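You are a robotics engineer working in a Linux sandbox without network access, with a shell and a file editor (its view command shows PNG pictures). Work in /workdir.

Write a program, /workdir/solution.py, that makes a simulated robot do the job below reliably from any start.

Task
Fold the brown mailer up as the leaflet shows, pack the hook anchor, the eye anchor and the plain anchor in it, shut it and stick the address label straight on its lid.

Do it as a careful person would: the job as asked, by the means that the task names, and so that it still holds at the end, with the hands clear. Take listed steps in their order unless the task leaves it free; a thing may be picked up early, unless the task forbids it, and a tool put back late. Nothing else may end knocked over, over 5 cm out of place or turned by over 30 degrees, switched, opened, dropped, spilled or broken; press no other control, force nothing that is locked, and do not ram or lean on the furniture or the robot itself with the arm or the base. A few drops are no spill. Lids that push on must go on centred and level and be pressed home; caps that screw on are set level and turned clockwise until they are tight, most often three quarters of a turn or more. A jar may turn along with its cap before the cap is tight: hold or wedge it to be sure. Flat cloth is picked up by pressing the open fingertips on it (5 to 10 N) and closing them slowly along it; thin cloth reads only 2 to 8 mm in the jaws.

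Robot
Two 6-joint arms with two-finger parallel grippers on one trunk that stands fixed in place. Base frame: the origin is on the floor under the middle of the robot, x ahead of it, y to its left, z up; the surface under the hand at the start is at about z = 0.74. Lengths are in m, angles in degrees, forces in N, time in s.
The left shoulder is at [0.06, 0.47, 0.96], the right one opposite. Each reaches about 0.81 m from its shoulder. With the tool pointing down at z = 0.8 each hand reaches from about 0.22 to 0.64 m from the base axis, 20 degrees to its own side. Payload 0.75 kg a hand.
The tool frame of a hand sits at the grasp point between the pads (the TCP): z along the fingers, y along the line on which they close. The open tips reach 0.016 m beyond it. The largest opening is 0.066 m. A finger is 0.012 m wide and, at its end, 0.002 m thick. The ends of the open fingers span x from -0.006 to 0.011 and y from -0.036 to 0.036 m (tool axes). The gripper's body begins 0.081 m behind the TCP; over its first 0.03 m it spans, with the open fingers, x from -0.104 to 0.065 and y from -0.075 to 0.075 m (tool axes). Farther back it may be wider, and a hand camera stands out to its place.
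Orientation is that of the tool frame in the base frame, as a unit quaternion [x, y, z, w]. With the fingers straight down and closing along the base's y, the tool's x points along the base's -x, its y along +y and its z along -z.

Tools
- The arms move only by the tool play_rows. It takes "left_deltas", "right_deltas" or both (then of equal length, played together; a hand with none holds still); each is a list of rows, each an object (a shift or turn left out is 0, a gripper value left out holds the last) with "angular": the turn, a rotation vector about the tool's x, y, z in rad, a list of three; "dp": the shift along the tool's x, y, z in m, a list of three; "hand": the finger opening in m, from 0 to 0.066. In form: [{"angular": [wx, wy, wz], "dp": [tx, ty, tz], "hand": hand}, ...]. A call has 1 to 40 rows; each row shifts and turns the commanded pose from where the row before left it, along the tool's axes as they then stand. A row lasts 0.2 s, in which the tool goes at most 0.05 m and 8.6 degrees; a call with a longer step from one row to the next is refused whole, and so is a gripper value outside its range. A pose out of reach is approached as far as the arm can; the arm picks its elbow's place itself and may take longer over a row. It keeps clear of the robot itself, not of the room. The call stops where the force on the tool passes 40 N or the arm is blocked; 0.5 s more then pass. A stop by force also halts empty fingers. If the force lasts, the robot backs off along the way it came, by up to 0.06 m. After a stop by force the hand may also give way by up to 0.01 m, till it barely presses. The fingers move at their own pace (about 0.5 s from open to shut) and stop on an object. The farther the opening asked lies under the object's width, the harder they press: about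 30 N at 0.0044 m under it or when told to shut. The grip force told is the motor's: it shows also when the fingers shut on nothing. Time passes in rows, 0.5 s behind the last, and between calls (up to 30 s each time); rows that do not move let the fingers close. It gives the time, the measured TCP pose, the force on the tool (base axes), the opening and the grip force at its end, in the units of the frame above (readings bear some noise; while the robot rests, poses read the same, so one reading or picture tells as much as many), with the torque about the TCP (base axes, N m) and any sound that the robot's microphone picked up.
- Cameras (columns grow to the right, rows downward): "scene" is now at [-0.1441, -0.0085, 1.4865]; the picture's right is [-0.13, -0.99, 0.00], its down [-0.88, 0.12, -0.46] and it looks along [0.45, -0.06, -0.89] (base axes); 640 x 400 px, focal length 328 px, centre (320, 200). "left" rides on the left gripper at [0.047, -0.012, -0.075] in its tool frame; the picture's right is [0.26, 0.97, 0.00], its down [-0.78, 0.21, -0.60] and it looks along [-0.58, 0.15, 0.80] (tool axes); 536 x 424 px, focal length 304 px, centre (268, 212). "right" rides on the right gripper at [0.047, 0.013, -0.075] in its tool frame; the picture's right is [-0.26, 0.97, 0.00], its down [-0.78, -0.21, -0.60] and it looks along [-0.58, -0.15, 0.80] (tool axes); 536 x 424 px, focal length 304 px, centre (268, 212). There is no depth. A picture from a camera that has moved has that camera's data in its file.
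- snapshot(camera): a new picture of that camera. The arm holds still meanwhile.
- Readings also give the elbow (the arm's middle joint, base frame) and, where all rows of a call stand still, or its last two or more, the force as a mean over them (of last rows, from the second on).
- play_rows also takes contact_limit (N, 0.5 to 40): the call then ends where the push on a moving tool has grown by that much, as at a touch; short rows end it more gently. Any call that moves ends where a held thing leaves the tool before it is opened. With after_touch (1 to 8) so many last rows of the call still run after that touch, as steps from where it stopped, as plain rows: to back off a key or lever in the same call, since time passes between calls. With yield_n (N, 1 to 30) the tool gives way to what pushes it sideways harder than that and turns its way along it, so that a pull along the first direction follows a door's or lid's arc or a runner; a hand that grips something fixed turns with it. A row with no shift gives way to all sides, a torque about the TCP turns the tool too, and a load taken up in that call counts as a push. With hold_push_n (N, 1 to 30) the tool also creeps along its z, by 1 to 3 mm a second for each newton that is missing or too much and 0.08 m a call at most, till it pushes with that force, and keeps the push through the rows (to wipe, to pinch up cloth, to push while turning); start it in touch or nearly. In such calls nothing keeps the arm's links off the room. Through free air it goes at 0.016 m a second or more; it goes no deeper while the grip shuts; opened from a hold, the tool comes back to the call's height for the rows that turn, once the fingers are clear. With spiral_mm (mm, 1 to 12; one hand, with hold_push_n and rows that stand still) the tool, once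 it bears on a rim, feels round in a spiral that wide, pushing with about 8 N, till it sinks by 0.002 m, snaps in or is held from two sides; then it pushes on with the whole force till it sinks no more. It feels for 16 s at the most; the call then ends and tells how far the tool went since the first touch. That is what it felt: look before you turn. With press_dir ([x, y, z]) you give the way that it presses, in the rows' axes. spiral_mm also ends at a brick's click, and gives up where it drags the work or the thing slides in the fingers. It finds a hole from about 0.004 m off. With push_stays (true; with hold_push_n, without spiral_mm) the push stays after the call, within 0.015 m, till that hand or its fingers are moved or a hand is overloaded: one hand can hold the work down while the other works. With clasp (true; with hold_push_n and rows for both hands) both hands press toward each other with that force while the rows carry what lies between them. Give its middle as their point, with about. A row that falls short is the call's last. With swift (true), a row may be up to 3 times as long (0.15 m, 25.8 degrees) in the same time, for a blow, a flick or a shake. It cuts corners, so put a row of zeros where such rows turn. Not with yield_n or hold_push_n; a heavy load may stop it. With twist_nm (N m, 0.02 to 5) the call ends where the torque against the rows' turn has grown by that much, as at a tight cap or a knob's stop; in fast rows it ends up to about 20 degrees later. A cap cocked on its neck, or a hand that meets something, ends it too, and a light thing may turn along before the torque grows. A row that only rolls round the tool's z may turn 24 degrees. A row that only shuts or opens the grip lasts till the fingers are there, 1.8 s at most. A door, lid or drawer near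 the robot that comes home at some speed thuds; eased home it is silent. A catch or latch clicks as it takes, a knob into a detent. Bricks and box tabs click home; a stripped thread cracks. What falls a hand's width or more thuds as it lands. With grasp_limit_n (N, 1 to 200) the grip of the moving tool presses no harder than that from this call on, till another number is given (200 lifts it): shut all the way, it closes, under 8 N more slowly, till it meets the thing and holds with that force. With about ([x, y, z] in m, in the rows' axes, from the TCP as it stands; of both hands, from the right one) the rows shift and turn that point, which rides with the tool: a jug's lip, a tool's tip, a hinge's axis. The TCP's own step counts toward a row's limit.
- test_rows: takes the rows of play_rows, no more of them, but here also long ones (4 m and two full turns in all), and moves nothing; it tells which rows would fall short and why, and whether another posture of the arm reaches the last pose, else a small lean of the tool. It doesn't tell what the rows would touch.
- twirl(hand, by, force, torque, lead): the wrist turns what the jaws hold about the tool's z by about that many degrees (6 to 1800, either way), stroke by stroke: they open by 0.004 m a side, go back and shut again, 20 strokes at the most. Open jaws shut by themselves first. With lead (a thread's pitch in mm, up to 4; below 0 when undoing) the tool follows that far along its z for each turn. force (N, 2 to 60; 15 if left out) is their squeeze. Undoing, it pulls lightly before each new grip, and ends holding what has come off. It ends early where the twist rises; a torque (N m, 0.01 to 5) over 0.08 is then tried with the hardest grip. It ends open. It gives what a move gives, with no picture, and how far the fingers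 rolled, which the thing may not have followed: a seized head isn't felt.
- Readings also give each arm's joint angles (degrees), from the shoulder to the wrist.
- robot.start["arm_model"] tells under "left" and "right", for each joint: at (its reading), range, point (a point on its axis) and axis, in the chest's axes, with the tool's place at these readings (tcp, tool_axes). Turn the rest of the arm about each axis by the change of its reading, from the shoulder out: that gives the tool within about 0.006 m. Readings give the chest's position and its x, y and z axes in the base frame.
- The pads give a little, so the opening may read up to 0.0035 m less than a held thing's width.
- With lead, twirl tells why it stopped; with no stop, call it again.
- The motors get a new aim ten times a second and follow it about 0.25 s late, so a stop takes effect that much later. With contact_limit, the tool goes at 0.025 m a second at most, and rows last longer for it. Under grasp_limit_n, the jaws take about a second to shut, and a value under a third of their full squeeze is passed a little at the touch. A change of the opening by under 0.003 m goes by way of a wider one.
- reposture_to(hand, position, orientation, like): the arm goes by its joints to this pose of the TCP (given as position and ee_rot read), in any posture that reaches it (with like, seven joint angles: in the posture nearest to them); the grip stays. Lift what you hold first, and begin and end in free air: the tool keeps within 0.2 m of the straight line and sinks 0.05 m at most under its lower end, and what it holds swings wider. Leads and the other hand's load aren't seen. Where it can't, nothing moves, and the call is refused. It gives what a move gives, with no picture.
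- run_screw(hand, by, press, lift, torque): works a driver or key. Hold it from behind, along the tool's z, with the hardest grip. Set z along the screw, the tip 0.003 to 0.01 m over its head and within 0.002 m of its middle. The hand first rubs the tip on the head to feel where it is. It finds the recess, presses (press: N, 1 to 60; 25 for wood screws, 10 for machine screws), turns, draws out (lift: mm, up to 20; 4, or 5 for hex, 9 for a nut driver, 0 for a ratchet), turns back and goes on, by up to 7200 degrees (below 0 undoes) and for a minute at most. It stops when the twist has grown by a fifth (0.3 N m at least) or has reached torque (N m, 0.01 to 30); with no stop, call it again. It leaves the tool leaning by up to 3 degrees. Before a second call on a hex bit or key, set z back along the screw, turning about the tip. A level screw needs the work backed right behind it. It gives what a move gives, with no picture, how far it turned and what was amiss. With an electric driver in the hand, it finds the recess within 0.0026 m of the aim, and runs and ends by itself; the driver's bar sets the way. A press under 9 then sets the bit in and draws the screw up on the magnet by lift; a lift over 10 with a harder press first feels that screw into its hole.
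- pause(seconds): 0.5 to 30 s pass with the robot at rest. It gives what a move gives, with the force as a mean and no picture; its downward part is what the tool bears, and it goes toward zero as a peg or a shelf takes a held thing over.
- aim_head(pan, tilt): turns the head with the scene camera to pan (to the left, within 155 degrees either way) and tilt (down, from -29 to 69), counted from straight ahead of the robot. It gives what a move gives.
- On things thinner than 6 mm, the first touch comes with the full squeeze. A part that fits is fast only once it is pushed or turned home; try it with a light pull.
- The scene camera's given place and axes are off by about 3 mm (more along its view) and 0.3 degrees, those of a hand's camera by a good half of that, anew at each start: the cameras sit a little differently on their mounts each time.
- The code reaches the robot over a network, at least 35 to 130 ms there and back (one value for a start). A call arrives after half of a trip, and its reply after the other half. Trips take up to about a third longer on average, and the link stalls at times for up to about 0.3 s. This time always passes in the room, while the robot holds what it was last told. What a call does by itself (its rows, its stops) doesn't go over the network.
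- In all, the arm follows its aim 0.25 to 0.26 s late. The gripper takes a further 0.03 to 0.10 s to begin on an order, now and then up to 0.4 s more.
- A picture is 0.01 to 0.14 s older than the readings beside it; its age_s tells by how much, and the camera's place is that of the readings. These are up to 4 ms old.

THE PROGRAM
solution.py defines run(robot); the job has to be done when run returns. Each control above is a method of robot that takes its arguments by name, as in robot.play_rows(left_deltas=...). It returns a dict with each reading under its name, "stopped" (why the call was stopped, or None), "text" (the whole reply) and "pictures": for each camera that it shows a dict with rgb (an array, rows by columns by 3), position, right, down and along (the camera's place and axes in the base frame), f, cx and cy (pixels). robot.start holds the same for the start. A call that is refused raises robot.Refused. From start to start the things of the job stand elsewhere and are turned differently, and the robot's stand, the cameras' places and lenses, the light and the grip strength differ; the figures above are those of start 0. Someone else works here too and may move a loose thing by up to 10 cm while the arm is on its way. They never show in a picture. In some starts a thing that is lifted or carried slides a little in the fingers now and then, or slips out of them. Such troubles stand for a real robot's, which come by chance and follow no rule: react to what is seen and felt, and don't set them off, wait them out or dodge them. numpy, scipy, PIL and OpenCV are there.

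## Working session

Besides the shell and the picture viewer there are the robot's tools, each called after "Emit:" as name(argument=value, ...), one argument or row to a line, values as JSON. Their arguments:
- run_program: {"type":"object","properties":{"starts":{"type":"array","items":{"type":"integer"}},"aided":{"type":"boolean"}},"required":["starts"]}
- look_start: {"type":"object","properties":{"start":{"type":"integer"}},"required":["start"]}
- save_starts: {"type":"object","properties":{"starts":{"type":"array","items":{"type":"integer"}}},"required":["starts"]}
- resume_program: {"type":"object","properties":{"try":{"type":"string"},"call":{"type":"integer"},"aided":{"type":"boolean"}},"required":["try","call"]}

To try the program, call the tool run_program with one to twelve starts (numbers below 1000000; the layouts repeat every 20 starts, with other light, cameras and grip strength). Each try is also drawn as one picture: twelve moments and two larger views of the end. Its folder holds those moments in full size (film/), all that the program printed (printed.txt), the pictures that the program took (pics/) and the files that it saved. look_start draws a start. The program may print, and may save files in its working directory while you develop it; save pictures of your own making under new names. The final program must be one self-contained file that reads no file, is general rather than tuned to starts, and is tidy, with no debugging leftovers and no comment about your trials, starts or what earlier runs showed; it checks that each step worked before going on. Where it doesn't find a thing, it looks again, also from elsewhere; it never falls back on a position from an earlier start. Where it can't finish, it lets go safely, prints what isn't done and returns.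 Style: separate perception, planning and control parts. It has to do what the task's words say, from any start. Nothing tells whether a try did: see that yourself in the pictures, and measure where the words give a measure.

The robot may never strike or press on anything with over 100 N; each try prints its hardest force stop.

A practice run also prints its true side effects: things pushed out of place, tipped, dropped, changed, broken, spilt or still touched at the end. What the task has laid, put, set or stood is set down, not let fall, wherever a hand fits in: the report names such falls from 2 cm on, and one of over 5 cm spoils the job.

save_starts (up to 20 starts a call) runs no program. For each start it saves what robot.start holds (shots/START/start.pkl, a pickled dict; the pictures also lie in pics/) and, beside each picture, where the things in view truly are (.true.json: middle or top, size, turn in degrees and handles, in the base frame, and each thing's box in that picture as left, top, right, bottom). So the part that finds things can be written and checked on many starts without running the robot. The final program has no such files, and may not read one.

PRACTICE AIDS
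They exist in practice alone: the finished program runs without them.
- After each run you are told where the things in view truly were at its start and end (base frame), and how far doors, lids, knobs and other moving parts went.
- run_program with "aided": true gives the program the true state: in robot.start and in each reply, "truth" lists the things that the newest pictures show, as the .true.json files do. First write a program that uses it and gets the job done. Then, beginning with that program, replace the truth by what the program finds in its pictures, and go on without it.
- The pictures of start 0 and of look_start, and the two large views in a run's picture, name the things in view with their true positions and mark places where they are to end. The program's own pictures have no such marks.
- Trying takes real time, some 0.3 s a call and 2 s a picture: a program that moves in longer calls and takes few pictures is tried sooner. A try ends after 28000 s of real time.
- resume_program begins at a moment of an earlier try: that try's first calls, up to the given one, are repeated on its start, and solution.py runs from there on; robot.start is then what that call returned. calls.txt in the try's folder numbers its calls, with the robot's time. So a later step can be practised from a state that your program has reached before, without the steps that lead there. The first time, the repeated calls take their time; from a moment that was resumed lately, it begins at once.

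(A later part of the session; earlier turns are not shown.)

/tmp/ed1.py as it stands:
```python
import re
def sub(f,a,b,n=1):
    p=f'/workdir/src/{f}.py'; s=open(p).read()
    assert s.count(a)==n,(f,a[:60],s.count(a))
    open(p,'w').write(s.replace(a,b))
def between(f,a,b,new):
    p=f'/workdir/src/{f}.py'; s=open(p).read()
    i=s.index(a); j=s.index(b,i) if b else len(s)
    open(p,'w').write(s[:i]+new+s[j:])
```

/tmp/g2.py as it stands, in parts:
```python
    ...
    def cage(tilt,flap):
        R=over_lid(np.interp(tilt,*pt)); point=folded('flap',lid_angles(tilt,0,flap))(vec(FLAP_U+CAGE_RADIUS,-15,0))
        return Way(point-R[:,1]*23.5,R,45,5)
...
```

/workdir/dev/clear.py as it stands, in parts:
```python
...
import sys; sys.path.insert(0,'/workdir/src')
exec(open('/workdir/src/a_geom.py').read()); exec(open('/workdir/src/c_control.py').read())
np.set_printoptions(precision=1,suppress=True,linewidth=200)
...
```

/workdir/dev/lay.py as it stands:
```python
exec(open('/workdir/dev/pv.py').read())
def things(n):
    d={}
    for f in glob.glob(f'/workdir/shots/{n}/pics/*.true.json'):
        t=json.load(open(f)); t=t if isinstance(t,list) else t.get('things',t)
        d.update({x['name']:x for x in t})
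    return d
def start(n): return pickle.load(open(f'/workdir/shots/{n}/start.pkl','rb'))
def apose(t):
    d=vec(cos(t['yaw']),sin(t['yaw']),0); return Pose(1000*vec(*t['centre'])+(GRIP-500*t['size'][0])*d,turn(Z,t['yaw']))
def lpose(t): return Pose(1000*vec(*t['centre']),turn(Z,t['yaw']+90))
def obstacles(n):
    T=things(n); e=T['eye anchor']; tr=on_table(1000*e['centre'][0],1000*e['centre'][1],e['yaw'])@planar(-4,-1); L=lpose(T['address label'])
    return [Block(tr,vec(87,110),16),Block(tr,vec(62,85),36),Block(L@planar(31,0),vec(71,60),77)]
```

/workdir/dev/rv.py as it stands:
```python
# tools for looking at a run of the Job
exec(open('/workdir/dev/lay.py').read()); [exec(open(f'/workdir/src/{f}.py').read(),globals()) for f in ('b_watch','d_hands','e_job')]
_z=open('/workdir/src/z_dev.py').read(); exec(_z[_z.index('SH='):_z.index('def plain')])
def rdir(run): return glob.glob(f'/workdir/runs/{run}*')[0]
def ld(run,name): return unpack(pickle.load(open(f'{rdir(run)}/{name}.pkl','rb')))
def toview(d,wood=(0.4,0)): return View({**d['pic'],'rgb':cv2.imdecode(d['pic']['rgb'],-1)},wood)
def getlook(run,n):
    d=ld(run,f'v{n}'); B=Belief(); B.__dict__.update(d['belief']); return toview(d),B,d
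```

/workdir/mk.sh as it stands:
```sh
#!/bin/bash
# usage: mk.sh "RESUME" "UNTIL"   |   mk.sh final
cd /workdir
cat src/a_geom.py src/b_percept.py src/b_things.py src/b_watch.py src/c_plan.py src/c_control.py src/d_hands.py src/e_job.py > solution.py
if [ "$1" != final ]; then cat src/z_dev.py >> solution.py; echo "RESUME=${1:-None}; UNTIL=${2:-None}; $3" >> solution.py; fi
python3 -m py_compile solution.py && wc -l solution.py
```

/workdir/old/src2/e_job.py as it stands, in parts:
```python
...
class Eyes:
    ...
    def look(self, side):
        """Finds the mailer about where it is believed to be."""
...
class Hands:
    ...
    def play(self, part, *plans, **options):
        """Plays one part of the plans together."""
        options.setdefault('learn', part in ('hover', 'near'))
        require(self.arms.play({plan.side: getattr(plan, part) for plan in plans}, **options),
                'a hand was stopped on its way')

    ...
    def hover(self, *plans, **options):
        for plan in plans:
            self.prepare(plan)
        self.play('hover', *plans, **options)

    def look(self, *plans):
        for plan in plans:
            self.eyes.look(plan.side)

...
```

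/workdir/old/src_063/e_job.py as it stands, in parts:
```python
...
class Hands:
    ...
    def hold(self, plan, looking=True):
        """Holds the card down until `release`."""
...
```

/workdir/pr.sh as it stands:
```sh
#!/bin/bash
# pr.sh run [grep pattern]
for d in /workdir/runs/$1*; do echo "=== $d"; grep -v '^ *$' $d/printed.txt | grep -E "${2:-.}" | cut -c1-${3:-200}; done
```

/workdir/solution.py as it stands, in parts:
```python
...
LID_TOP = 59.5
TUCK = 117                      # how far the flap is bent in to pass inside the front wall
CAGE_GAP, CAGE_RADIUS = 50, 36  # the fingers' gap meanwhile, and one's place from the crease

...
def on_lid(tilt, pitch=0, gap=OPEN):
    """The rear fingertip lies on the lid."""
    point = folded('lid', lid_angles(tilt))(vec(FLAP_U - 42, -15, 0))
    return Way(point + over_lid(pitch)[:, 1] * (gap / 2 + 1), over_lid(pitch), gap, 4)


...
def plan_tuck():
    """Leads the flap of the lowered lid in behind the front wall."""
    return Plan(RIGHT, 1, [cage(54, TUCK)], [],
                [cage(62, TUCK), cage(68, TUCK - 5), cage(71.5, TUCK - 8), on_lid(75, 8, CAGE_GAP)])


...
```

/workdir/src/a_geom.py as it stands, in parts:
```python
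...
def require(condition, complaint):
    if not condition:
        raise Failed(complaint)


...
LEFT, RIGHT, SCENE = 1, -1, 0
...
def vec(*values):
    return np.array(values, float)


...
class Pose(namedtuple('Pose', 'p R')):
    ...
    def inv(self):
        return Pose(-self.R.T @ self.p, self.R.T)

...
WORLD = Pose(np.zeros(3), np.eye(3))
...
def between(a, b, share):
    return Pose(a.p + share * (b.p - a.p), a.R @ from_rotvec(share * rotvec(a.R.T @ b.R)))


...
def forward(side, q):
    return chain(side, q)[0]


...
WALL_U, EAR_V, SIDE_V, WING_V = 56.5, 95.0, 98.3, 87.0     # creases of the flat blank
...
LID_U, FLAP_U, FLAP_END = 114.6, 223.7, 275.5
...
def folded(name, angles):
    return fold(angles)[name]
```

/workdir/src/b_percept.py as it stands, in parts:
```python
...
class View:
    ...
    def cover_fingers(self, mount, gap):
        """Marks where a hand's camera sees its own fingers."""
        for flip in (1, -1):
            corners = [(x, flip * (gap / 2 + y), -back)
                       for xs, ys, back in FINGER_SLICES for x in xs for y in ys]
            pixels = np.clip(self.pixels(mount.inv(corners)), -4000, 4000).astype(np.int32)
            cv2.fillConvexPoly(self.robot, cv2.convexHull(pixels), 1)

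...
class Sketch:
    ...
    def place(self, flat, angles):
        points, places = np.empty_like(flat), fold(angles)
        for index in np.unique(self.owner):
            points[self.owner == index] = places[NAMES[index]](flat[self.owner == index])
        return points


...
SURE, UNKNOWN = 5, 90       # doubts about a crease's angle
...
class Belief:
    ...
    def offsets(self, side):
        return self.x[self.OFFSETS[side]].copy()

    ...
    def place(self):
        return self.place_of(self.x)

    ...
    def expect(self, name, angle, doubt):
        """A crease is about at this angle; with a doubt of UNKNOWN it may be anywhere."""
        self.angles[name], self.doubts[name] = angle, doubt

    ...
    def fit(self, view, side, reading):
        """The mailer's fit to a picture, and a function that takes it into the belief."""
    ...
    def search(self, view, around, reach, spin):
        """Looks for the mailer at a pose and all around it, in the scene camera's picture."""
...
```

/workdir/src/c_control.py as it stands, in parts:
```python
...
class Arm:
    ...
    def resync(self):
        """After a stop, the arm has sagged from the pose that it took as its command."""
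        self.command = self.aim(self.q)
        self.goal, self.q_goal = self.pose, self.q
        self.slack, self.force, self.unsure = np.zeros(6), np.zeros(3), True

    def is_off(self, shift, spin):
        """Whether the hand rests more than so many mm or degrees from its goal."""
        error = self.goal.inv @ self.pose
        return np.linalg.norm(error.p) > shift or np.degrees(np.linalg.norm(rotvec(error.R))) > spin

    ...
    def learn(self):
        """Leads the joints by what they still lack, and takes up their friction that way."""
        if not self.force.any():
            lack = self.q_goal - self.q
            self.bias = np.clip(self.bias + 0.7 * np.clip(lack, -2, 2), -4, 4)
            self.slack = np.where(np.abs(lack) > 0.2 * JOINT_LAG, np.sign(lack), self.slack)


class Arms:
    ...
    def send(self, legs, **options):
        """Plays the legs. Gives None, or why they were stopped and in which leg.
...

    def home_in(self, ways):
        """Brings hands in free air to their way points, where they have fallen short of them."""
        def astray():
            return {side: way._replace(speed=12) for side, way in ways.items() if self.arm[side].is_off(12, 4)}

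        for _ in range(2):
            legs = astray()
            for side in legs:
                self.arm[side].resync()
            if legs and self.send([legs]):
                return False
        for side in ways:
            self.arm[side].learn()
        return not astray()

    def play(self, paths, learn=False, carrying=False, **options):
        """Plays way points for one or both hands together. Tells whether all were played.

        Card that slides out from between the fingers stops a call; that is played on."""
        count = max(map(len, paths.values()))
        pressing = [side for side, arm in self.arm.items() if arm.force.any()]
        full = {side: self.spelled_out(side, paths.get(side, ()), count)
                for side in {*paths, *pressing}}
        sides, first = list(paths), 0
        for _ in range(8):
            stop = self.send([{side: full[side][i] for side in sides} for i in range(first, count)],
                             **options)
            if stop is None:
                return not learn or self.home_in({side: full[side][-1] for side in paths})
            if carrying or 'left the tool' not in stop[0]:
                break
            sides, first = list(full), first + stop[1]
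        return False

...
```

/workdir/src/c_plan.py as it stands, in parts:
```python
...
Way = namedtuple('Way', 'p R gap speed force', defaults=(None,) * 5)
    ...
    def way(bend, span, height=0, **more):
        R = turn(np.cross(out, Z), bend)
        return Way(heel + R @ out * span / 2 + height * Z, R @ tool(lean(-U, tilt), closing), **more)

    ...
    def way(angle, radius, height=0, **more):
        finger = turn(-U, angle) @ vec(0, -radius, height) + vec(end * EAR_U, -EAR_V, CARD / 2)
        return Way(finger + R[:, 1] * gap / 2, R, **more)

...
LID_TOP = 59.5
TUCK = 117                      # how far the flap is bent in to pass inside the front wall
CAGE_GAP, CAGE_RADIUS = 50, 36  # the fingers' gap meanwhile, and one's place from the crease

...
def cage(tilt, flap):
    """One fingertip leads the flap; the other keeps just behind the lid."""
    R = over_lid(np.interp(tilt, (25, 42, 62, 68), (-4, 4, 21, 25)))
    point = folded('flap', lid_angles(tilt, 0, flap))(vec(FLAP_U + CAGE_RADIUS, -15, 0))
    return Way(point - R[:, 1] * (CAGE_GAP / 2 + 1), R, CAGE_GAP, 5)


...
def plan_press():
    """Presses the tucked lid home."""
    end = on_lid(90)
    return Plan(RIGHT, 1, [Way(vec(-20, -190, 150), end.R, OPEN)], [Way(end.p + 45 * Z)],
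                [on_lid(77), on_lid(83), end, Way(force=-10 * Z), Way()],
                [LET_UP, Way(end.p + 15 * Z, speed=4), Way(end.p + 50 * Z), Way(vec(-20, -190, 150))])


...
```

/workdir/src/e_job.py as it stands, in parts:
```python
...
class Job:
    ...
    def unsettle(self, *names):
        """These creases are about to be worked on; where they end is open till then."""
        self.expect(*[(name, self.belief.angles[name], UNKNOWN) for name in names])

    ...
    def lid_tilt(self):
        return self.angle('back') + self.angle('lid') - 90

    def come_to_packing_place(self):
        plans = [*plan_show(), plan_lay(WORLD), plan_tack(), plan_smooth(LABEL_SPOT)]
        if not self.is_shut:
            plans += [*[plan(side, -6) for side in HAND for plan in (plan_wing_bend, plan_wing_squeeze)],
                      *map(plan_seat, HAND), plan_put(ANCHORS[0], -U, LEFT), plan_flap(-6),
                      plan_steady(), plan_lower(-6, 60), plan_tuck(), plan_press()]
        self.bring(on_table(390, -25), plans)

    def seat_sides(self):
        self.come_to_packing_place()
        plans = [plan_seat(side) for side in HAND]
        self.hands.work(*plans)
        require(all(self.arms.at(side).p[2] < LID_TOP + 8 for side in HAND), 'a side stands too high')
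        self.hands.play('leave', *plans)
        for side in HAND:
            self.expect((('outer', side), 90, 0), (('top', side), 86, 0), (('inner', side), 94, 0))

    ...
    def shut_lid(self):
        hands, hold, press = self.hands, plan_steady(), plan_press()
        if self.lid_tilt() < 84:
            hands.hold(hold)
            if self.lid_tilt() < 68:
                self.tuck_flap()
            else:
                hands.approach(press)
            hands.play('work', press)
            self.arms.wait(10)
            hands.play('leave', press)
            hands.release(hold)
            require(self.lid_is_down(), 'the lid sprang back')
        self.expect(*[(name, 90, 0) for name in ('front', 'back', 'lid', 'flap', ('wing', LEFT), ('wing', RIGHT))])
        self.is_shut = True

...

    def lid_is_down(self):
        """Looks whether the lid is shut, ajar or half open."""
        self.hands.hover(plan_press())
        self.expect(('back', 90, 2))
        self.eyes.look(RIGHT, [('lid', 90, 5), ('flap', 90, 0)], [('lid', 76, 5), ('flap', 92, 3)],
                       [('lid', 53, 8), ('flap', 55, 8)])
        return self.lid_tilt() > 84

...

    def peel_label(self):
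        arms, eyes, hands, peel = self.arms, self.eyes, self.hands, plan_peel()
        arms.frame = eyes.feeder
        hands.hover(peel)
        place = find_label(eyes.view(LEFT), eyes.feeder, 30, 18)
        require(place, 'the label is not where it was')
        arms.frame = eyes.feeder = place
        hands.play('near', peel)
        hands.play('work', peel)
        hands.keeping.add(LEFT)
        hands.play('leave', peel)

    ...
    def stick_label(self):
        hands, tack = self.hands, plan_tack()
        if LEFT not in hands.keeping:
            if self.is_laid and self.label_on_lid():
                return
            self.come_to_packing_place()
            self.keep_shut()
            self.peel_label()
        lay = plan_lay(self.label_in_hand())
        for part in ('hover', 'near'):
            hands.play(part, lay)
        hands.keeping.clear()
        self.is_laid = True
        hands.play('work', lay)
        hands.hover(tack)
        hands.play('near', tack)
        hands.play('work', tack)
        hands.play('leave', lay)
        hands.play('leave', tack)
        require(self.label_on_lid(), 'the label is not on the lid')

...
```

```bash
cd /workdir; cat > /tmp/w1.py <<'E'
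exec(open('/workdir/dev/rv.py').read())
import sys,copy as cp
G=[(90,5,90,0),(76,5,92,3),(53,8,55,8),(35,8,60,8),(18,8,62,8),(0,8,62,8)]
for dd in sorted(sum([glob.glob(f'/workdir/runs/{r}*') for r in sys.argv[1:]],[])):
    run=dd.split('/')[-1]; txt=open(dd+'/printed.txt').read()
    m=re.search(r'## (\d+) shut the lid',txt)
    if not m: continue
    n0=int(m[1]); c=0
    for n in sorted(int(os.path.basename(f)[1:-4]) for f in glob.glob(dd+'/v*.pkl')):
        if n<=n0: continue
        d=ld(run,f'v{n}')
        if d['kind']!='see' or d['args'][0]!=RIGHT: continue
        v,B,d=getlook(run,n); side,reading=d['args']
        p=B.place.inv(forward(side,reading+B.offsets(side)).p)
        if p[1]>-170 or p[2]>165: continue
        v.cover_fingers(B.mount[side],d['gap'])
        B.expect('back',90,2); o=''; ms=[]
        for l,dl,f,df in G:
            B.expect('lid',l,dl); B.expect('flap',f,df); fit=B.fit(v,side,reading)[0]; ms.append(fit.merit)
        print(run,n,p.round(),'true',d['T']['brown mailer lid']['now'],d['T']['brown mailer tuck flap']['now'],'best',G[int(np.argmax(ms))][0],np.round(ms)); c+=1
        if c>=2: break
E
sed -i 's/^import sys,copy as cp/import sys,os/' /tmp/w1.py; OMP_NUM_THREADS=1 python3 /tmp/w1.py 071 2>&1 | tail -40; grep -l "forced miss" runs/06*/printed.txt
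```

```text
071_start440 356 [ -18. -197.  147.] true 91.2 88.2 best 90 [41. 36. 20. 24. 24. 20.]
071_start440 360 [ -19. -188.  149.] true 91.2 88.3 best 90 [38. 29. 15. 20. 21. 19.]
071_start443 348 [ -25. -192.  148.] true 91.0 88.5 best 90 [42. 38. 16. 19. 20. 21.]
071_start443 354 [ -21. -190.  150.] true 91.0 88.5 best 90 [37. 31. 21. 20. 16. 17.]
071_start445 354 [ -22. -194.  147.] true 91.1 88.4 best 90 [45. 40. 24. 25. 25. 27.]
071_start445 360 [ -20. -188.  151.] true 91.1 88.4 best 90 [44. 39. 22. 24. 17. 23.]
071_start449 402 [ -22. -190.  148.] true 91.1 88.4 best 76 [37. 38. 15. 24. 23. 16.]
071_start449 408 [ -22. -190.  150.] true 91.1 88.4 best 90 [30. 25. 19. 18. 17. 15.]
071_start451 359 [ -22. -191.  153.] true 91.1 88.4 best 90 [36. 33. 16. 17. 19. 18.]
071_start451 365 [ -20. -189.  148.] true 91.1 88.4 best 90 [29. 26. 10. 16. 18. 15.]
071_start452 351 [ -24. -191.  152.] true 91.1 88.4 best 90 [40. 38. 27. 27. 28. 25.]
071_start452 357 [ -19. -190.  150.] true 91.1 88.4 best 90 [40. 31. 16. 22. 22. 22.]
071_start453 349 [ -20. -191.  149.] true 94.5 84.5 best 90 [41. 34. 17. 23. 23. 16.]
071_start453 355 [ -22. -191.  149.] true 94.5 84.5 best 90 [38. 37. 17. 24. 23. 22.]
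071_start454 375 [ -21. -194.  149.] true 94.7 84.2 best 90 [41. 32. 27. 31. 29. 32.]
071_start454 381 [ -20. -189.  150.] true 94.7 84.2 best 90 [39. 31. 26. 27. 26. 29.]
071_start455 401 [ -19. -197.  146.] true 91.1 88.4 best 90 [41. 35. 17. 26. 22. 18.]
071_start455 405 [ -18. -187.  151.] true 91.1 88.4 best 90 [34. 30. 13. 17. 19. 18.]
071_start457 390 [ -24. -194.  147.] true 91.1 88.4 best 90 [40. 38. 16. 20. 25. 21.]
071_start457 396 [ -20. -189.  149.] true 91.1 88.4 best 90 [40. 29. 15. 18. 21. 25.]
071_start458 348 [ -21. -191.  148.] true 91.1 88.4 best 90 [40. 36. 15. 24. 19. 21.]
071_start458 354 [ -20. -189.  151.] true 91.1 88.4 best 90 [39. 35. 15. 19. 22. 16.]
071_start459 378 [  -2. -176.  140.] true 17.9 63.9 best 18 [29. 25. 25. 53. 55. 53.]
runs/069_start203/printed.txt
runs/069_start218/printed.txt
runs/069_start411/printed.txt
runs/069_start415/printed.txt
```

```bash
cd /workdir; cat > /tmp/e72.py <<'E'
exec(open('/tmp/ed1.py').read())
sub('c_plan','''CAGE_GAP, CAGE_RADIUS = 50, 36  # the fingers' gap meanwhile, and one's place from the crease''',
 '''CAGE_GAP, CAGE_RADIUS = 45, 36  # the fingers' gap meanwhile, and one's place from the crease''')
sub('c_plan','''    return Way(point - R[:, 1] * (CAGE_GAP / 2 + 1), R, CAGE_GAP, 5)''',
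 '''    gap = CAGE_GAP + 5 * (flap < 85)
    return Way(point - R[:, 1] * (gap / 2 + 1), R, gap, 5)''')
between('c_control','    def home_in','    def play(self, paths','''    def home_in(self, ways):
        """Brings hands in free air to their way points, where they have fallen short of them.

        A hand that does not get there is blocked: its next row takes back what was added."""
        def astray():
            return {side: way._replace(speed=12) for side, way in ways.items() if self.arm[side].is_off(12, 4)}

        added = dict.fromkeys(ways, WORLD)
        for _ in range(2):
            legs = astray()
            for side in legs:
                told = added[side] @ self.arm[side].command
                self.arm[side].resync()
                added[side] = told @ self.arm[side].command.inv
            if legs and self.send([legs]):
                return False
        blocked = astray()
        for side in ways:
            if side in blocked:
                self.arm[side].command = added[side] @ self.arm[side].command
            else:
                self.arm[side].learn()
        return not blocked

''')
sub('e_job','''        if self.lid_tilt() < 84:
            hands.hold(hold)
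''','''        if self.belief.doubts['lid'] == UNKNOWN:
            self.look_at_lid()
        if self.lid_tilt() < 84:
            self.come_to_packing_place()
            hands.hold(hold)
''')
sub('e_job','''            require(self.lid_is_down(), 'the lid sprang back')
''','''            self.look_at_lid()
            require(self.lid_tilt() >= 84, 'the lid sprang back')
''')
between('e_job','    def lid_is_down','    def peel_label','''    def look_at_lid(self):
        """Looks whether the lid is shut, ajar or open."""
        self.hands.hover(plan_press())
        self.expect(('back', 90, 2))
        self.eyes.look(RIGHT, [('lid', 90, 5), ('flap', 90, 0)], [('lid', 76, 5), ('flap', 92, 3)],
                       *[[('lid', angle, 8), ('flap', 62 - angle / 8, 8)] for angle in (53, 30, 8)])

    def keep_shut(self):
        self.is_shut = False
        self.unsettle('lid')
        self.shut_lid()

''')
sub('e_job','''            self.come_to_packing_place()
            self.keep_shut()
            self.peel_label()''','''            self.keep_shut()
            self.come_to_packing_place()
            self.peel_label()''')
E
python3 /tmp/e72.py; grep -n "WORLD =" src/a_geom.py; sed -n '/def shut_lid/,/def peel_label/p' src/e_job.py; sed -n '/^def stations/,$p' src/c_plan.py
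```

```text
104:WORLD = Pose(np.zeros(3), np.eye(3))
    def shut_lid(self):
        hands, hold, press = self.hands, plan_steady(), plan_press()
        if self.belief.doubts['lid'] == UNKNOWN:
            self.look_at_lid()
        if self.lid_tilt() < 84:
            self.come_to_packing_place()
            hands.hold(hold)
            if self.lid_tilt() < 68:
                self.tuck_flap()
            else:
                hands.approach(press)
            hands.play('work', press)
            self.arms.wait(10)
            hands.play('leave', press)
            hands.release(hold)
            self.look_at_lid()
            require(self.lid_tilt() >= 84, 'the lid sprang back')
        self.expect(*[(name, 90, 0) for name in ('front', 'back', 'lid', 'flap', ('wing', LEFT), ('wing', RIGHT))])
        self.is_shut = True

    def tuck_flap(self):
        def lowering():
            return plan_lower(self.lid_tilt(), self.angle('flap'))

        self.hands.hover(lowering())
        self.eyes.look(RIGHT)
        lower = lowering()
        self.hands.play('near', lower)
        self.unsettle('lid')
        self.hands.play('work', lower, learn=True)
        for part in ('hover', 'work'):
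            self.hands.play(part, plan_tuck())

    def look_at_lid(self):
        """Looks whether the lid is shut, ajar or open."""
        self.hands.hover(plan_press())
        self.expect(('back', 90, 2))
        self.eyes.look(RIGHT, [('lid', 90, 5), ('flap', 90, 0)], [('lid', 76, 5), ('flap', 92, 3)],
                       *[[('lid', angle, 8), ('flap', 62 - angle / 8, 8)] for angle in (53, 30, 8)])

    def keep_shut(self):
        self.is_shut = False
        self.unsettle('lid')
        self.shut_lid()

    def peel_label(self):
def stations(plan):
    """The fingertips' poses, gaps and forces along a plan."""
    last, result = Way(gap=0, force=0 * Z), []
    for way in (*plan.hover, *plan.near, *plan.work, *plan.leave):
        last = Way(*(old if new is None else new for old, new in zip(last, way)))
        if way.p is not None or way.R is not None or way.force is not None:
            result.append((Pose(last.p, last.R), last.gap, last.force))
    return result


def poses_of(plan, frame=WORLD):
    return [frame @ pose for pose, _, _ in stations(plan)]


def reachable(side, wrist, poses, margin=JOINT_MARGIN):
    q = postures(side, poses[0]).get(wrist)
    return allowed(q, margin) and follow(side, q, poses, margin) is not None


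def within_reach(plan, frame, slack=0):
    """Whether the arm can follow a plan, and is never told to push into its own stand."""
    if not reachable(plan.side, plan.wrist, poses_of(plan, frame), JOINT_MARGIN - slack):
        return False
    for pose, gap, force in stations(plan):
        q = postures(plan.side, frame @ pose)[plan.wrist]
        command = forward(plan.side, q + give(plan.side, q, frame.R @ force))
        if MOUNTING_PLATE.distance(command(hand_points(gap))).min() < 5 - 2 * slack:
            return False
    return True


def swept(plans):
    """Points that the hands pass through."""
    return np.vstack([pose(hand_points(gap)) for plan in plans for pose, gap, _ in stations(plan)])


def card_points(angles):
    places = fold(angles)
    return np.vstack([places[name](np.linspace(a, b, 2 + int(np.linalg.norm(b - a) / 15)))
                      for name in NAMES for a, b, _ in MARKS[name]])


def clearance(points, obstacles):
    return min(obstacle.distance(points).min() for obstacle in obstacles)


def choose_site(here, wish, angles, plans, obstacles, tolerance):
    """A place near the wished one with room and reach for the plans; None if here will do."""
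    card, hands = card_points(angles), swept(plans)
    hands = hands[(hands[:, 2] < 105) & (np.linalg.norm(hands[:, :2], axis=1) > 110)]
    hands = np.vstack([np.unique(np.round(hands / 3) * 3, axis=0), 0 * Z])

    def detour(site):
        return np.sum(np.r_[(site.p - wish.p)[:2] / (30, 45), wrap(site.yaw - wish.yaw) / 10] ** 2)

    def crowding(site):
        room = min(clearance(site(card), obstacles),
                   clearance(site(hands), [*obstacles, MOUNTING_PLATE]))
        return (max(16 - room, 0) / 4) ** 2

    def fits(site, slack=0):
        return all(within_reach(plan, site, slack) for plan in plans)

    best, least = None, 30
    if fits(here, min(tolerance / 3, 2.5)):
        least = crowding(here) + detour(here) / 2 - tolerance
    sites = [on_table(wish.p[0] + x, wish.p[1] + y, wish.yaw + yaw) for x in range(-48, 49, 12)
             for y in range(-72, 73, 12) for yaw in range(-20, 21, 5)]
    for site in sorted(sites, key=detour):
        if detour(site) >= least:
            break
        cost = detour(site) + crowding(site)
        if cost < least and fits(site):
            best, least = site, cost
    return best


def choose_route(start, goal, angles, obstacles):
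    """Poses by which the mailer slides to the goal: straight, or by a place to turn at."""
    card = card_points(angles)
    middle = planar(*(card.min(0) + card.max(0))[:2] * 0.3)

    def route(*via):
        poses = [pose @ middle for pose in (start, *via, goal)]
        return [pose @ middle.inv for pose in in_steps(poses, 25, 6)]

    def room(poses):
        return min(clearance(pose(card), obstacles) for pose in poses)

    enough = min(room([start, goal]) - 2, 8)
    if room(route()) >= enough:
        return route()
    pivots = [goal.p + vec(x, y, 0) for x in range(-30, 61, 30) for y in range(-90, 61, 30)]
    routes = [route(Pose(p, start.R), Pose(p, goal.R)) for p in pivots]
    return max(routes, key=lambda poses: min(room(poses), enough) - 0.1 * len(poses))


def choose_presses(route, obstacles):
    """Where the hands press the flat blank to drag it, and how much of a route they can go."""
    spots = [vec(u, side * v, CARD) for side in HAND for u, v in (
        (0, 135), (0, 190), (-82, 120), (82, 120), (-85, 40), (85, 40), (170, 40), (175, 110))]
    upright, hand = tool(Z, V), hand_points(0)

    def fine(side, p):
        return (275 < p[0] < 520 and clearance(Pose(p, upright)(hand), obstacles) > 0
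                and allowed(postures(side, Pose(p, upright)).get(1), JOINT_MARGIN))

    tracks = [np.array([pose(spot) for pose in route]) for spot in spots]
    fines = {side: np.array([[fine(side, p) for p in track] for track in tracks]) for side in HAND}
    options = []
    for a, b in product(range(len(spots)), repeat=2):
        good = fines[LEFT][a] & fines[RIGHT][b] & ((tracks[a] - tracks[b])[:, 1] > 185)
        count, span = np.cumprod(good).sum(), np.linalg.norm(spots[a] - spots[b])
        if span > 230:
            options.append((count, -abs(span - 280), a, b))
    count, _, a, b = max(options)
    R = route[0].R.T @ upright
    return {LEFT: Pose(spots[a], R), RIGHT: Pose(spots[b], R)}, route[:count]


def choose_packing(anchor, place, height, mailer, angles):
    """The plans to pick an anchor from its place and to lay it in the mailer, or None."""
    card = mailer(card_points(angles))
    card = card[card[:, 2] > TABLE + 30]
    inward = np.sign(place.R[:, 1] @ (shoulder(RIGHT) - place.p)) * V
    options = []
    for tilt, closing, turned in product((0, 12, 24), (V, -V), (-U, U)):
        R = tool(lean(inward, tilt), closing)
        pick = plan_pick(R, height)
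        put = plan_put(anchor, turned, np.sign(V @ tool(Z, turned) @ R.T @ U))
        hand, entry = place(swept([pick])), poses_of(put, mailer)[0]
        room = min(cdist(hand, card).min(), MOUNTING_PLATE.distance(hand).min() + 15)
        spin = np.degrees(np.linalg.norm(rotvec((place.R @ R).T @ entry.R)))
        if reachable(RIGHT, 1, poses_of(pick, place) + poses_of(put, mailer)):
            options.append((max(35 - room, 0) + tilt / 3 + spin / 30, len(options), (pick, put)))
    return min(options)[2] if options else None
```

```bash
cd /workdir; cat > /tmp/e72b.py <<'E'
exec(open('/tmp/ed1.py').read())
sub('e_job','''        self.is_shut = False
        self.unsettle('lid')
        self.shut_lid()
''','''        self.look_at_lid()
        self.is_shut = False
        self.shut_lid()
''')
sub('e_job',"self.belief.doubts['lid'] == UNKNOWN:","self.belief.doubts['lid'] >= SURE:")
E
python3 /tmp/e72b.py; grep -n "SURE.*=\|CREEP.*=" src/*.py | head -4; cat > /tmp/g3.py <<'E'
import numpy as np; np.set_printoptions(precision=1,suppress=True)
exec(''.join(open(f'/workdir/src/{n}.py').read() for n in 'a_geom b_percept b_things b_watch c_plan'.split()))
from scipy.optimize import brentq
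def state(w,du=0,dz=0,B=91):
    h=w.gap/2
    f=w.p+w.R[:,1]*-h+vec(du,0,dz); r=w.p+w.R[:,1]*h+vec(du,0,dz)
    if f[0]>r[0]: f,r=r,f
    L=brentq(lambda L: folded('lid',{'back':B,'lid':L}).inv(r)[2],-40,100)
    T=brentq(lambda T: folded('flap',{'back':B,'lid':L,'flap':T}).inv(f)[2],20,160)
    P=folded('flap',{'back':B,'lid':L,'flap':T}); R=P.inv(f)[0]-FLAP_U
    al=np.degrees(np.arccos(P.R[:,0]@(f-r)/w.gap))
    return L,T,R,al,P(vec(FLAP_U+52,0,0))[[0,2]]
for G in (50,45):
  CAGE_GAP=G; print(G)
  for t,fl in [(np.interp(a,(61,106),(-5,42)),a) for a in (88,97,106)]+[(48,114),(54,117),(62,117),(68,112),(70,110),(71.5,109)]:
    print('%3.0f %3.0f'%(t,fl),' | '.join('L%3.0f T%3.0f R%2.0f a%2.0f %s'%state(cage(t,fl),*d) for d in ((0,3),(5,3),(-5,1),(-4,0,87))))
print(WALL_U,LID_TOP)
E
python3 /tmp/g3.py; ./pr.sh 071 'shut_lid' 150 | grep -v hover | head -70
```

```text
src/b_percept.py:392:SURE, UNKNOWN = 5, 90       # doubts about a crease's angle
src/b_percept.py:394:CREEP = 2                   # how far a bent crease may move between two looks
50
 23  88 L 16 T 91 R45 a22 [-26.1 149. ] | L 13 T 96 R46 a24 [-20.1 149.2] | L 19 T 88 R44 a23 [-32.  146.7] | L 25 T 86 R44 a22 [-31.6 145.5]
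 33  97 L 26 T 99 R43 a36 [-37.2 127.5] | L 23 T104 R45 a39 [-30.4 128.5] | L 30 T 94 R41 a36 [-43.8 124.5] | L 36 T 91 R40 a35 [-43.7 123.1]
 42 106 L 36 T107 R42 a50 [-41.8 105.9] | L 32 T113 R45 a52 [-34.7 108.2] | L 40 T102 R39 a49 [-48.8 101.7] | L 46 T 98 R37 a47 [-49.1  99.7]
 48 114 L 40 T114 R44 a57 [-39.4  94.8] | L 37 T120 R48 a59 [-32.7  98.2] | L 45 T109 R40 a56 [-46.1  89.5] | L 51 T105 R38 a54 [-46.3  86.8]
 54 117 L 46 T117 R45 a60 [-39.9  84.8] | L 42 T122 R49 a62 [-33.6  88.7] | L 50 T112 R41 a59 [-46.2  79. ] | L 56 T108 R39 a57 [-46.2  76.1]
 62 117 L 54 T118 R44 a62 [-42.   70.5] | L 51 T123 R48 a65 [-36.3  74.6] | L 58 T112 R40 a60 [-47.9  64.5] | L 64 T107 R38 a58 [-47.8  61.5]
 68 112 L 62 T114 R41 a63 [-45.7  56.6] | L 60 T121 R44 a67 [-40.   60.1] | L 66 T107 R37 a59 [-51.8  50.9] | L 72 T102 R35 a56 [-52.   48.3]
 70 110 L 66 T113 R38 a65 [-46.7  50.4] | L 64 T120 R41 a69 [-40.8  53.9] | L 69 T105 R35 a60 [-53.1  44.9] | L 75 T 99 R33 a56 [-53.5  42.5]
 72 109 L 68 T112 R36 a66 [-46.9  45.9] | L 67 T119 R40 a72 [-40.8  49.3] | L 72 T104 R33 a61 [-53.5  40.5] | L 77 T 98 R31 a57 [-54.1  38.2]
45
 23  88 L 19 T 89 R40 a22 [-31.2 147.3] | L 16 T 94 R41 a25 [-25.3 147.2] | L 22 T 85 R39 a22 [-37.1 145. ] | L 28 T 83 R38 a22 [-36.6 144.1]
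 33  97 L 29 T 97 R37 a37 [-41.7 123.9] | L 26 T103 R39 a41 [-34.8 124.4] | L 33 T 92 R36 a36 [-48.2 121.2] | L 39 T 88 R35 a35 [-48.2 120.1]
 42 106 L 39 T106 R36 a52 [-44.8 100.6] | L 36 T113 R39 a56 [-37.5 102.5] | L 43 T100 R33 a50 [-51.8  96.8] | L 49 T 96 R32 a48 [-52.2  95.2]
 48 114 L 44 T115 R38 a60 [-41.1  88.7] | L 41 T121 R41 a63 [-34.4  91.9] | L 48 T109 R34 a59 [-47.8  83.7] | L 54 T105 R33 a57 [-48.1  81.3]
 54 117 L 49 T118 R39 a64 [-40.6  78.5] | L 46 T124 R42 a67 [-34.4  82.2] | L 53 T112 R35 a62 [-47.  73.] | L 59 T108 R33 a60 [-47.2  70.3]
 62 117 L 58 T119 R38 a66 [-41.6  64.2] | L 55 T125 R42 a70 [-35.8  68. ] | L 61 T112 R34 a63 [-47.7  58.5] | L 67 T107 R32 a60 [-48.   55.7]
 68 112 L 66 T115 R35 a67 [-44.7  50.5] | L 64 T122 R38 a72 [-38.5  54. ] | L 69 T107 R31 a62 [-51.4  45.2] | L 74 T101 R30 a58 [-52.1  42.8]
 70 110 L 69 T113 R32 a69 [-45.4  44.7] | L 68 T121 R35 a75 [-38.9  48. ] | L 72 T105 R29 a63 [-52.6  39.5] | L 77 T 98 R28 a58 [-53.7  37.3]
 72 109 L 72 T113 R31 a70 [-45.3  40.4] | L 70 T121 R34 a77 [-38.4  43.7] | L 74 T103 R28 a64 [-52.8  35.2] | L 80 T 97 R26 a58 [-54.3  33.2]
56.5 59.5
=== /workdir/runs/071_start440
342   work shut_lid:2423 l(-15,93,63) e(-0.4,0.8,1.3) F(-0,-4,13) w0.1 F=86 T=61 box(-3,2,1) tilt1
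346   work shut_lid:2425 r(-16,-13,100) e(-1.9,2.5,5.0) F(4,6,3) w50.3 F=86 Lid=46 T=114 box(-4,3,0) tilt0
348   work shut_lid:2425 r(-23,-13,75) e(-0.3,1.9,-0.4) F(-1,1,8) w51.0 F=86 Lid=66 T=113 box(-4,3,0) tilt0
349   work shut_lid:2425 r(-25,-13,69) e(-0.8,1.9,0.0) F(-1,1,7) w51.0 F=86 Lid=72 T=110 box(-4,3,0) tilt0
350   work shut_lid:2425 r(-28,-13,76) e(5.5,2.1,1.7) F(-5,-3,5) w50.8 F=86 Lid=72 T=100 box(-4,3,0) tilt0
351   work shut_lid:2428 r(-37,-20,59) e(7.4,-4.6,-2.4) F(1,3,8) w66.2 F=86 Lid=91 T=88 box(-4,3,0) tilt0
=== /workdir/runs/071_start443
333   work shut_lid:2423 l(-15,93,62) e(-0.4,0.4,0.7) F(-1,-2,14) w0.0 F=87 T=61 box(3,1,-0) tilt0
337   work shut_lid:2425 r(-14,-10,99) e(-0.2,4.5,4.1) F(4,6,3) w50.5 F=87 Lid=47 T=116 box(4,3,-1) tilt0
339   work shut_lid:2425 r(-24,-11,75) e(-1.6,3.9,-0.1) F(0,2,6) w50.9 F=87 Lid=66 T=112 box(4,3,-1) tilt0
340   work shut_lid:2425 r(-26,-12,70) e(-1.5,2.9,0.9) F(1,3,7) w50.9 F=87 Lid=72 T=108 box(4,3,-1) tilt0
342   work shut_lid:2425 r(-31,-15,78) e(3.1,-0.0,3.0) F(7,9,-2) w50.1 F=87 Lid=73 T=100 box(4,3,-1) tilt0
343   work shut_lid:2428 r(-41,-19,60) e(3.3,-4.3,-1.5) F(-1,0,5) w66.2 F=87 Lid=91 T=88 box(4,3,-1) tilt0
=== /workdir/runs/071_start445
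339   work shut_lid:2423 l(-15,93,64) e(-0.3,0.8,2.1) F(0,-3,13) w0.0 F=86 T=60 box(2,2,0) tilt0
343   work shut_lid:2425 r(-15,-12,100) e(-1.0,2.6,4.7) F(5,7,2) w50.0 F=86 Lid=46 T=114 box(1,4,-0) tilt0
345   work shut_lid:2425 r(-22,-13,76) e(0.5,1.8,0.9) F(1,1,6) w50.6 F=86 Lid=64 T=114 box(1,4,-0) tilt0
346   work shut_lid:2425 r(-25,-13,70) e(-0.2,1.9,0.4) F(1,1,8) w50.7 F=86 Lid=71 T=110 box(1,4,-0) tilt0
348   work shut_lid:2425 r(-29,-14,77) e(4.6,0.7,1.9) F(2,1,4) w49.9 F=86 Lid=72 T=100 box(1,4,-0) tilt0
349   work shut_lid:2428 r(-41,-19,59) e(3.4,-4.2,-2.3) F(3,4,7) w65.5 F=86 Lid=91 T=88 box(1,5,-0) tilt0
=== /workdir/runs/071_start449
387   work shut_lid:2423 l(-15,94,61) e(-0.4,1.1,-0.2) F(-2,-1,11) w0.0 F=86 T=61 box(6,-1,1) tilt0
391   work shut_lid:2425 r(-13,-11,100) e(1.0,3.7,5.5) F(4,4,4) w50.4 F=86 Lid=43 T=116 box(7,0,1) tilt0
393   work shut_lid:2425 r(-25,-12,73) e(-2.7,2.6,-2.1) F(0,1,7) w50.7 F=86 Lid=67 T=110 box(7,0,1) tilt0
394   work shut_lid:2425 r(-27,-12,68) e(-2.5,2.5,-1.5) F(1,1,8) w50.7 F=86 Lid=72 T=107 box(7,0,1) tilt0
396   work shut_lid:2425 r(-30,-14,77) e(3.7,1.4,2.0) F(0,-0,-3) w49.8 F=86 Lid=71 T=100 box(7,0,1) tilt0
397   work shut_lid:2428 r(-44,-19,57) e(0.8,-3.9,-3.6) F(-1,-2,6) w66.2 F=86 Lid=91 T=88 box(6,0,1) tilt0
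=== /workdir/runs/071_start451
343   near shut_lid:2423 l(-13,97,75) e(2.4,4.1,-1.4) F(1,-1,4) w0.3
344   work shut_lid:2423 l(-18,92,63) e(-2.5,-0.4,1.0) F(-0,-3,11) w0.3 F=87 T=62 box(5,1,1) tilt0
348   work shut_lid:2425 r(-12,-10,101) e(2.0,5.3,6.5) F(3,5,5) w51.3 F=87 Lid=42 T=116 box(4,4,1) tilt0
350   work shut_lid:2425 r(-25,-11,74) e(-2.3,3.5,-1.1) F(2,4,7) w50.7 F=87 Lid=66 T=110 box(4,4,1) tilt0
351   work shut_lid:2425 r(-28,-12,67) e(-3.1,2.9,-2.2) F(1,3,6) w50.6 F=87 Lid=73 T=106 box(4,4,1) tilt0
353   work shut_lid:2425 r(-34,-15,75) e(-0.2,-0.0,0.6) F(-1,-2,-6) w50.0 F=86 Lid=76 T=99 box(4,4,1) tilt0
354   work shut_lid:2428 r(-46,-19,59) e(-1.8,-4.4,-2.6) F(0,1,5) w65.8 F=86 Lid=91 T=89 box(4,4,1) tilt0
=== /workdir/runs/071_start452
336   work shut_lid:2423 l(-12,95,62) e(2.6,2.8,0.3) F(-2,-0,15) w0.3 F=86 T=61 box(3,0,-0) tilt0
340   work shut_lid:2425 r(-13,-12,101) e(0.8,3.1,6.0) F(5,6,3) w50.7 F=86 Lid=44 T=116 box(3,1,-0) tilt0
342   work shut_lid:2425 r(-25,-12,73) e(-2.5,3.3,-2.3) F(-2,1,7) w51.3 F=86 Lid=68 T=111 box(3,1,-0) tilt0
343   work shut_lid:2425 r(-27,-12,67) e(-2.3,3.0,-2.4) F(-2,2,8) w51.3 F=86 Lid=74 T=108 box(3,1,-0) tilt0
345   work shut_lid:2425 r(-31,-14,76) e(2.4,0.7,1.3) F(8,8,-1) w50.3 F=86 Lid=73 T=100 box(3,1,-0) tilt0
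346   work shut_lid:2428 r(-44,-19,59) e(1.0,-3.6,-2.1) F(-2,-3,6) w66.0 F=86 Lid=91 T=88 box(3,1,-0) tilt0
=== /workdir/runs/071_start453
333   near shut_lid:2423 l(-11,96,76) e(3.7,3.1,-0.4) F(1,-1,3) w0.0
334   work shut_lid:2423 l(-19,91,62) e(-4.0,-1.4,0.3) F(2,-6,11) w0.0 F=86 T=61 box(-2,2,1) tilt0
338   work shut_lid:2425 r(-15,-12,98) e(-1.5,3.0,3.2) F(4,8,1) w50.0 F=86 Lid=52 T=111 box(-3,2,1) tilt0
340   work shut_lid:2425 r(-21,-14,78) e(2.1,1.4,2.9) F(1,3,6) w50.9 F=86 Lid=66 T=112 box(-3,2,1) tilt0
341   work shut_lid:2425 r(-23,-14,72) e(1.5,1.4,2.6) F(1,3,7) w50.8 F=86 Lid=72 T=108 box(-3,2,1) tilt0
343   work shut_lid:2425 r(-29,-14,77) e(4.2,0.7,1.9) F(7,5,4) w50.2 F=86 Lid=76 T=95 box(-3,2,1) tilt0
344   work shut_lid:2428 r(-41,-18,59) e(3.5,-3.4,-2.6) F(1,2,6) w65.9 F=86 Lid=95 T=84 box(-3,2,-0) tilt0
=== /workdir/runs/071_start454
360   work shut_lid:2423 l(-17,94,63) e(-1.6,1.5,1.5) F(0,-4,12) w0.0 F=84 T=62 box(2,-1,0) tilt1
364   work shut_lid:2425 r(-16,-13,98) e(-2.4,1.9,3.5) F(6,8,0) w50.2 F=84 Lid=53 T=107 box(3,-0,-1) tilt0
366   work shut_lid:2425 r(-21,-14,77) e(2.0,0.5,2.0) F(-0,-1,7) w50.8 F=84 Lid=67 T=109 box(3,-0,-1) tilt0
367   work shut_lid:2425 r(-23,-15,71) e(1.1,0.3,1.7) F(0,1,8) w51.2 F=84 Lid=74 T=105 box(3,-0,0) tilt0
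369   work shut_lid:2425 r(-29,-15,76) e(4.9,0.0,1.3) F(-0,1,-2) w50.4 F=84 Lid=76 T=94 box(3,-0,0) tilt0
370   work shut_lid:2428 r(-43,-20,58) e(1.2,-5.5,-3.0) F(1,2,4) w65.9 F=84 Lid=95 T=84 box(3,-0,0) tilt0
=== /workdir/runs/071_start455
387   work shut_lid:2423 l(-13,98,60) e(2.0,5.5,-1.0) F(3,-4,12) w0.4 F=86 T=61 box(5,-2,1) tilt0
391   work shut_lid:2425 r(-16,-13,100) e(-2.2,1.6,5.6) F(4,6,1) w50.6 F=86 Lid=45 T=114 box(4,-2,1) tilt0
393   work shut_lid:2425 r(-23,-14,75) e(-0.5,0.7,-0.0) F(-1,-1,7) w51.1 F=86 Lid=65 T=114 box(4,-2,1) tilt0
394   work shut_lid:2425 r(-25,-14,68) e(-0.7,1.2,-1.4) F(-1,0,8) w51.1 F=86 Lid=72 T=111 box(5,-2,1) tilt0
395   work shut_lid:2425 r(-28,-13,77) e(5.8,1.7,1.8) F(-5,-4,5) w51.4 F=86 Lid=70 T=101 box(5,-2,1) tilt0
396   work shut_lid:2428 r(-38,-20,59) e(6.8,-4.7,-2.5) F(-1,-0,9) w66.1 F=86 Lid=91 T=88 box(5,-2,1) tilt0
=== /workdir/runs/071_start457
374   near shut_lid:2423 l(-17,94,74) e(-2.5,1.7,-2.8) F(1,-0,4) w0.0
375   work shut_lid:2423 l(-16,95,62) e(-0.9,2.4,0.6) F(-0,-2,11) w0.0 F=86 T=62 box(3,-1,0) tilt0
378   near shut_lid:2425 r(71,-22,202) e(-0.7,-0.8,-4.7) F(-13,-14,-4) w49.8
379   work shut_lid:2425 r(-13,-9,102) e(0.3,6.1,6.8) F(5,7,3) w50.6 F=86 Lid=44 T=116 box(2,-1,-0) tilt0
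```

```bash
cd /workdir; cat > /tmp/e72c.py <<'E'
exec(open('/tmp/ed1.py').read())
sub('c_plan',"[cage(62, TUCK), cage(68, TUCK - 5), cage(71.5, TUCK - 8), on_lid(75, 8, CAGE_GAP)]","[cage(61, TUCK), cage(66.5, TUCK - 4), cage(70, TUCK - 7), on_lid(75, 8, 50)]")
sub('c_plan','''TUCK = 117                      # how far the flap is bent in to pass inside the front wall
CAGE_GAP, CAGE_RADIUS = 45, 36  # the fingers' gap meanwhile, and one's place from the crease''',
'''TUCK = 117          # how far the flap is bent in to pass inside the front wall
CAGE_RADIUS = 36    # how far from its crease a finger leads it''')
sub('c_plan',"gap = CAGE_GAP + 5 * (flap < 85)","gap = 50 if flap < 85 else 45")
E
python3 /tmp/e72c.py; grep -n CAGE_GAP src/*.py dev/dry2.py; ./mk.sh None None "MISS=False; SPLIT={('tuck_flap','work',4):[3]}"; python3 -m pyflakes solution.py 2>&1 | head
```

```text
2751 solution.py
python3.13: No module named pyflakes
```

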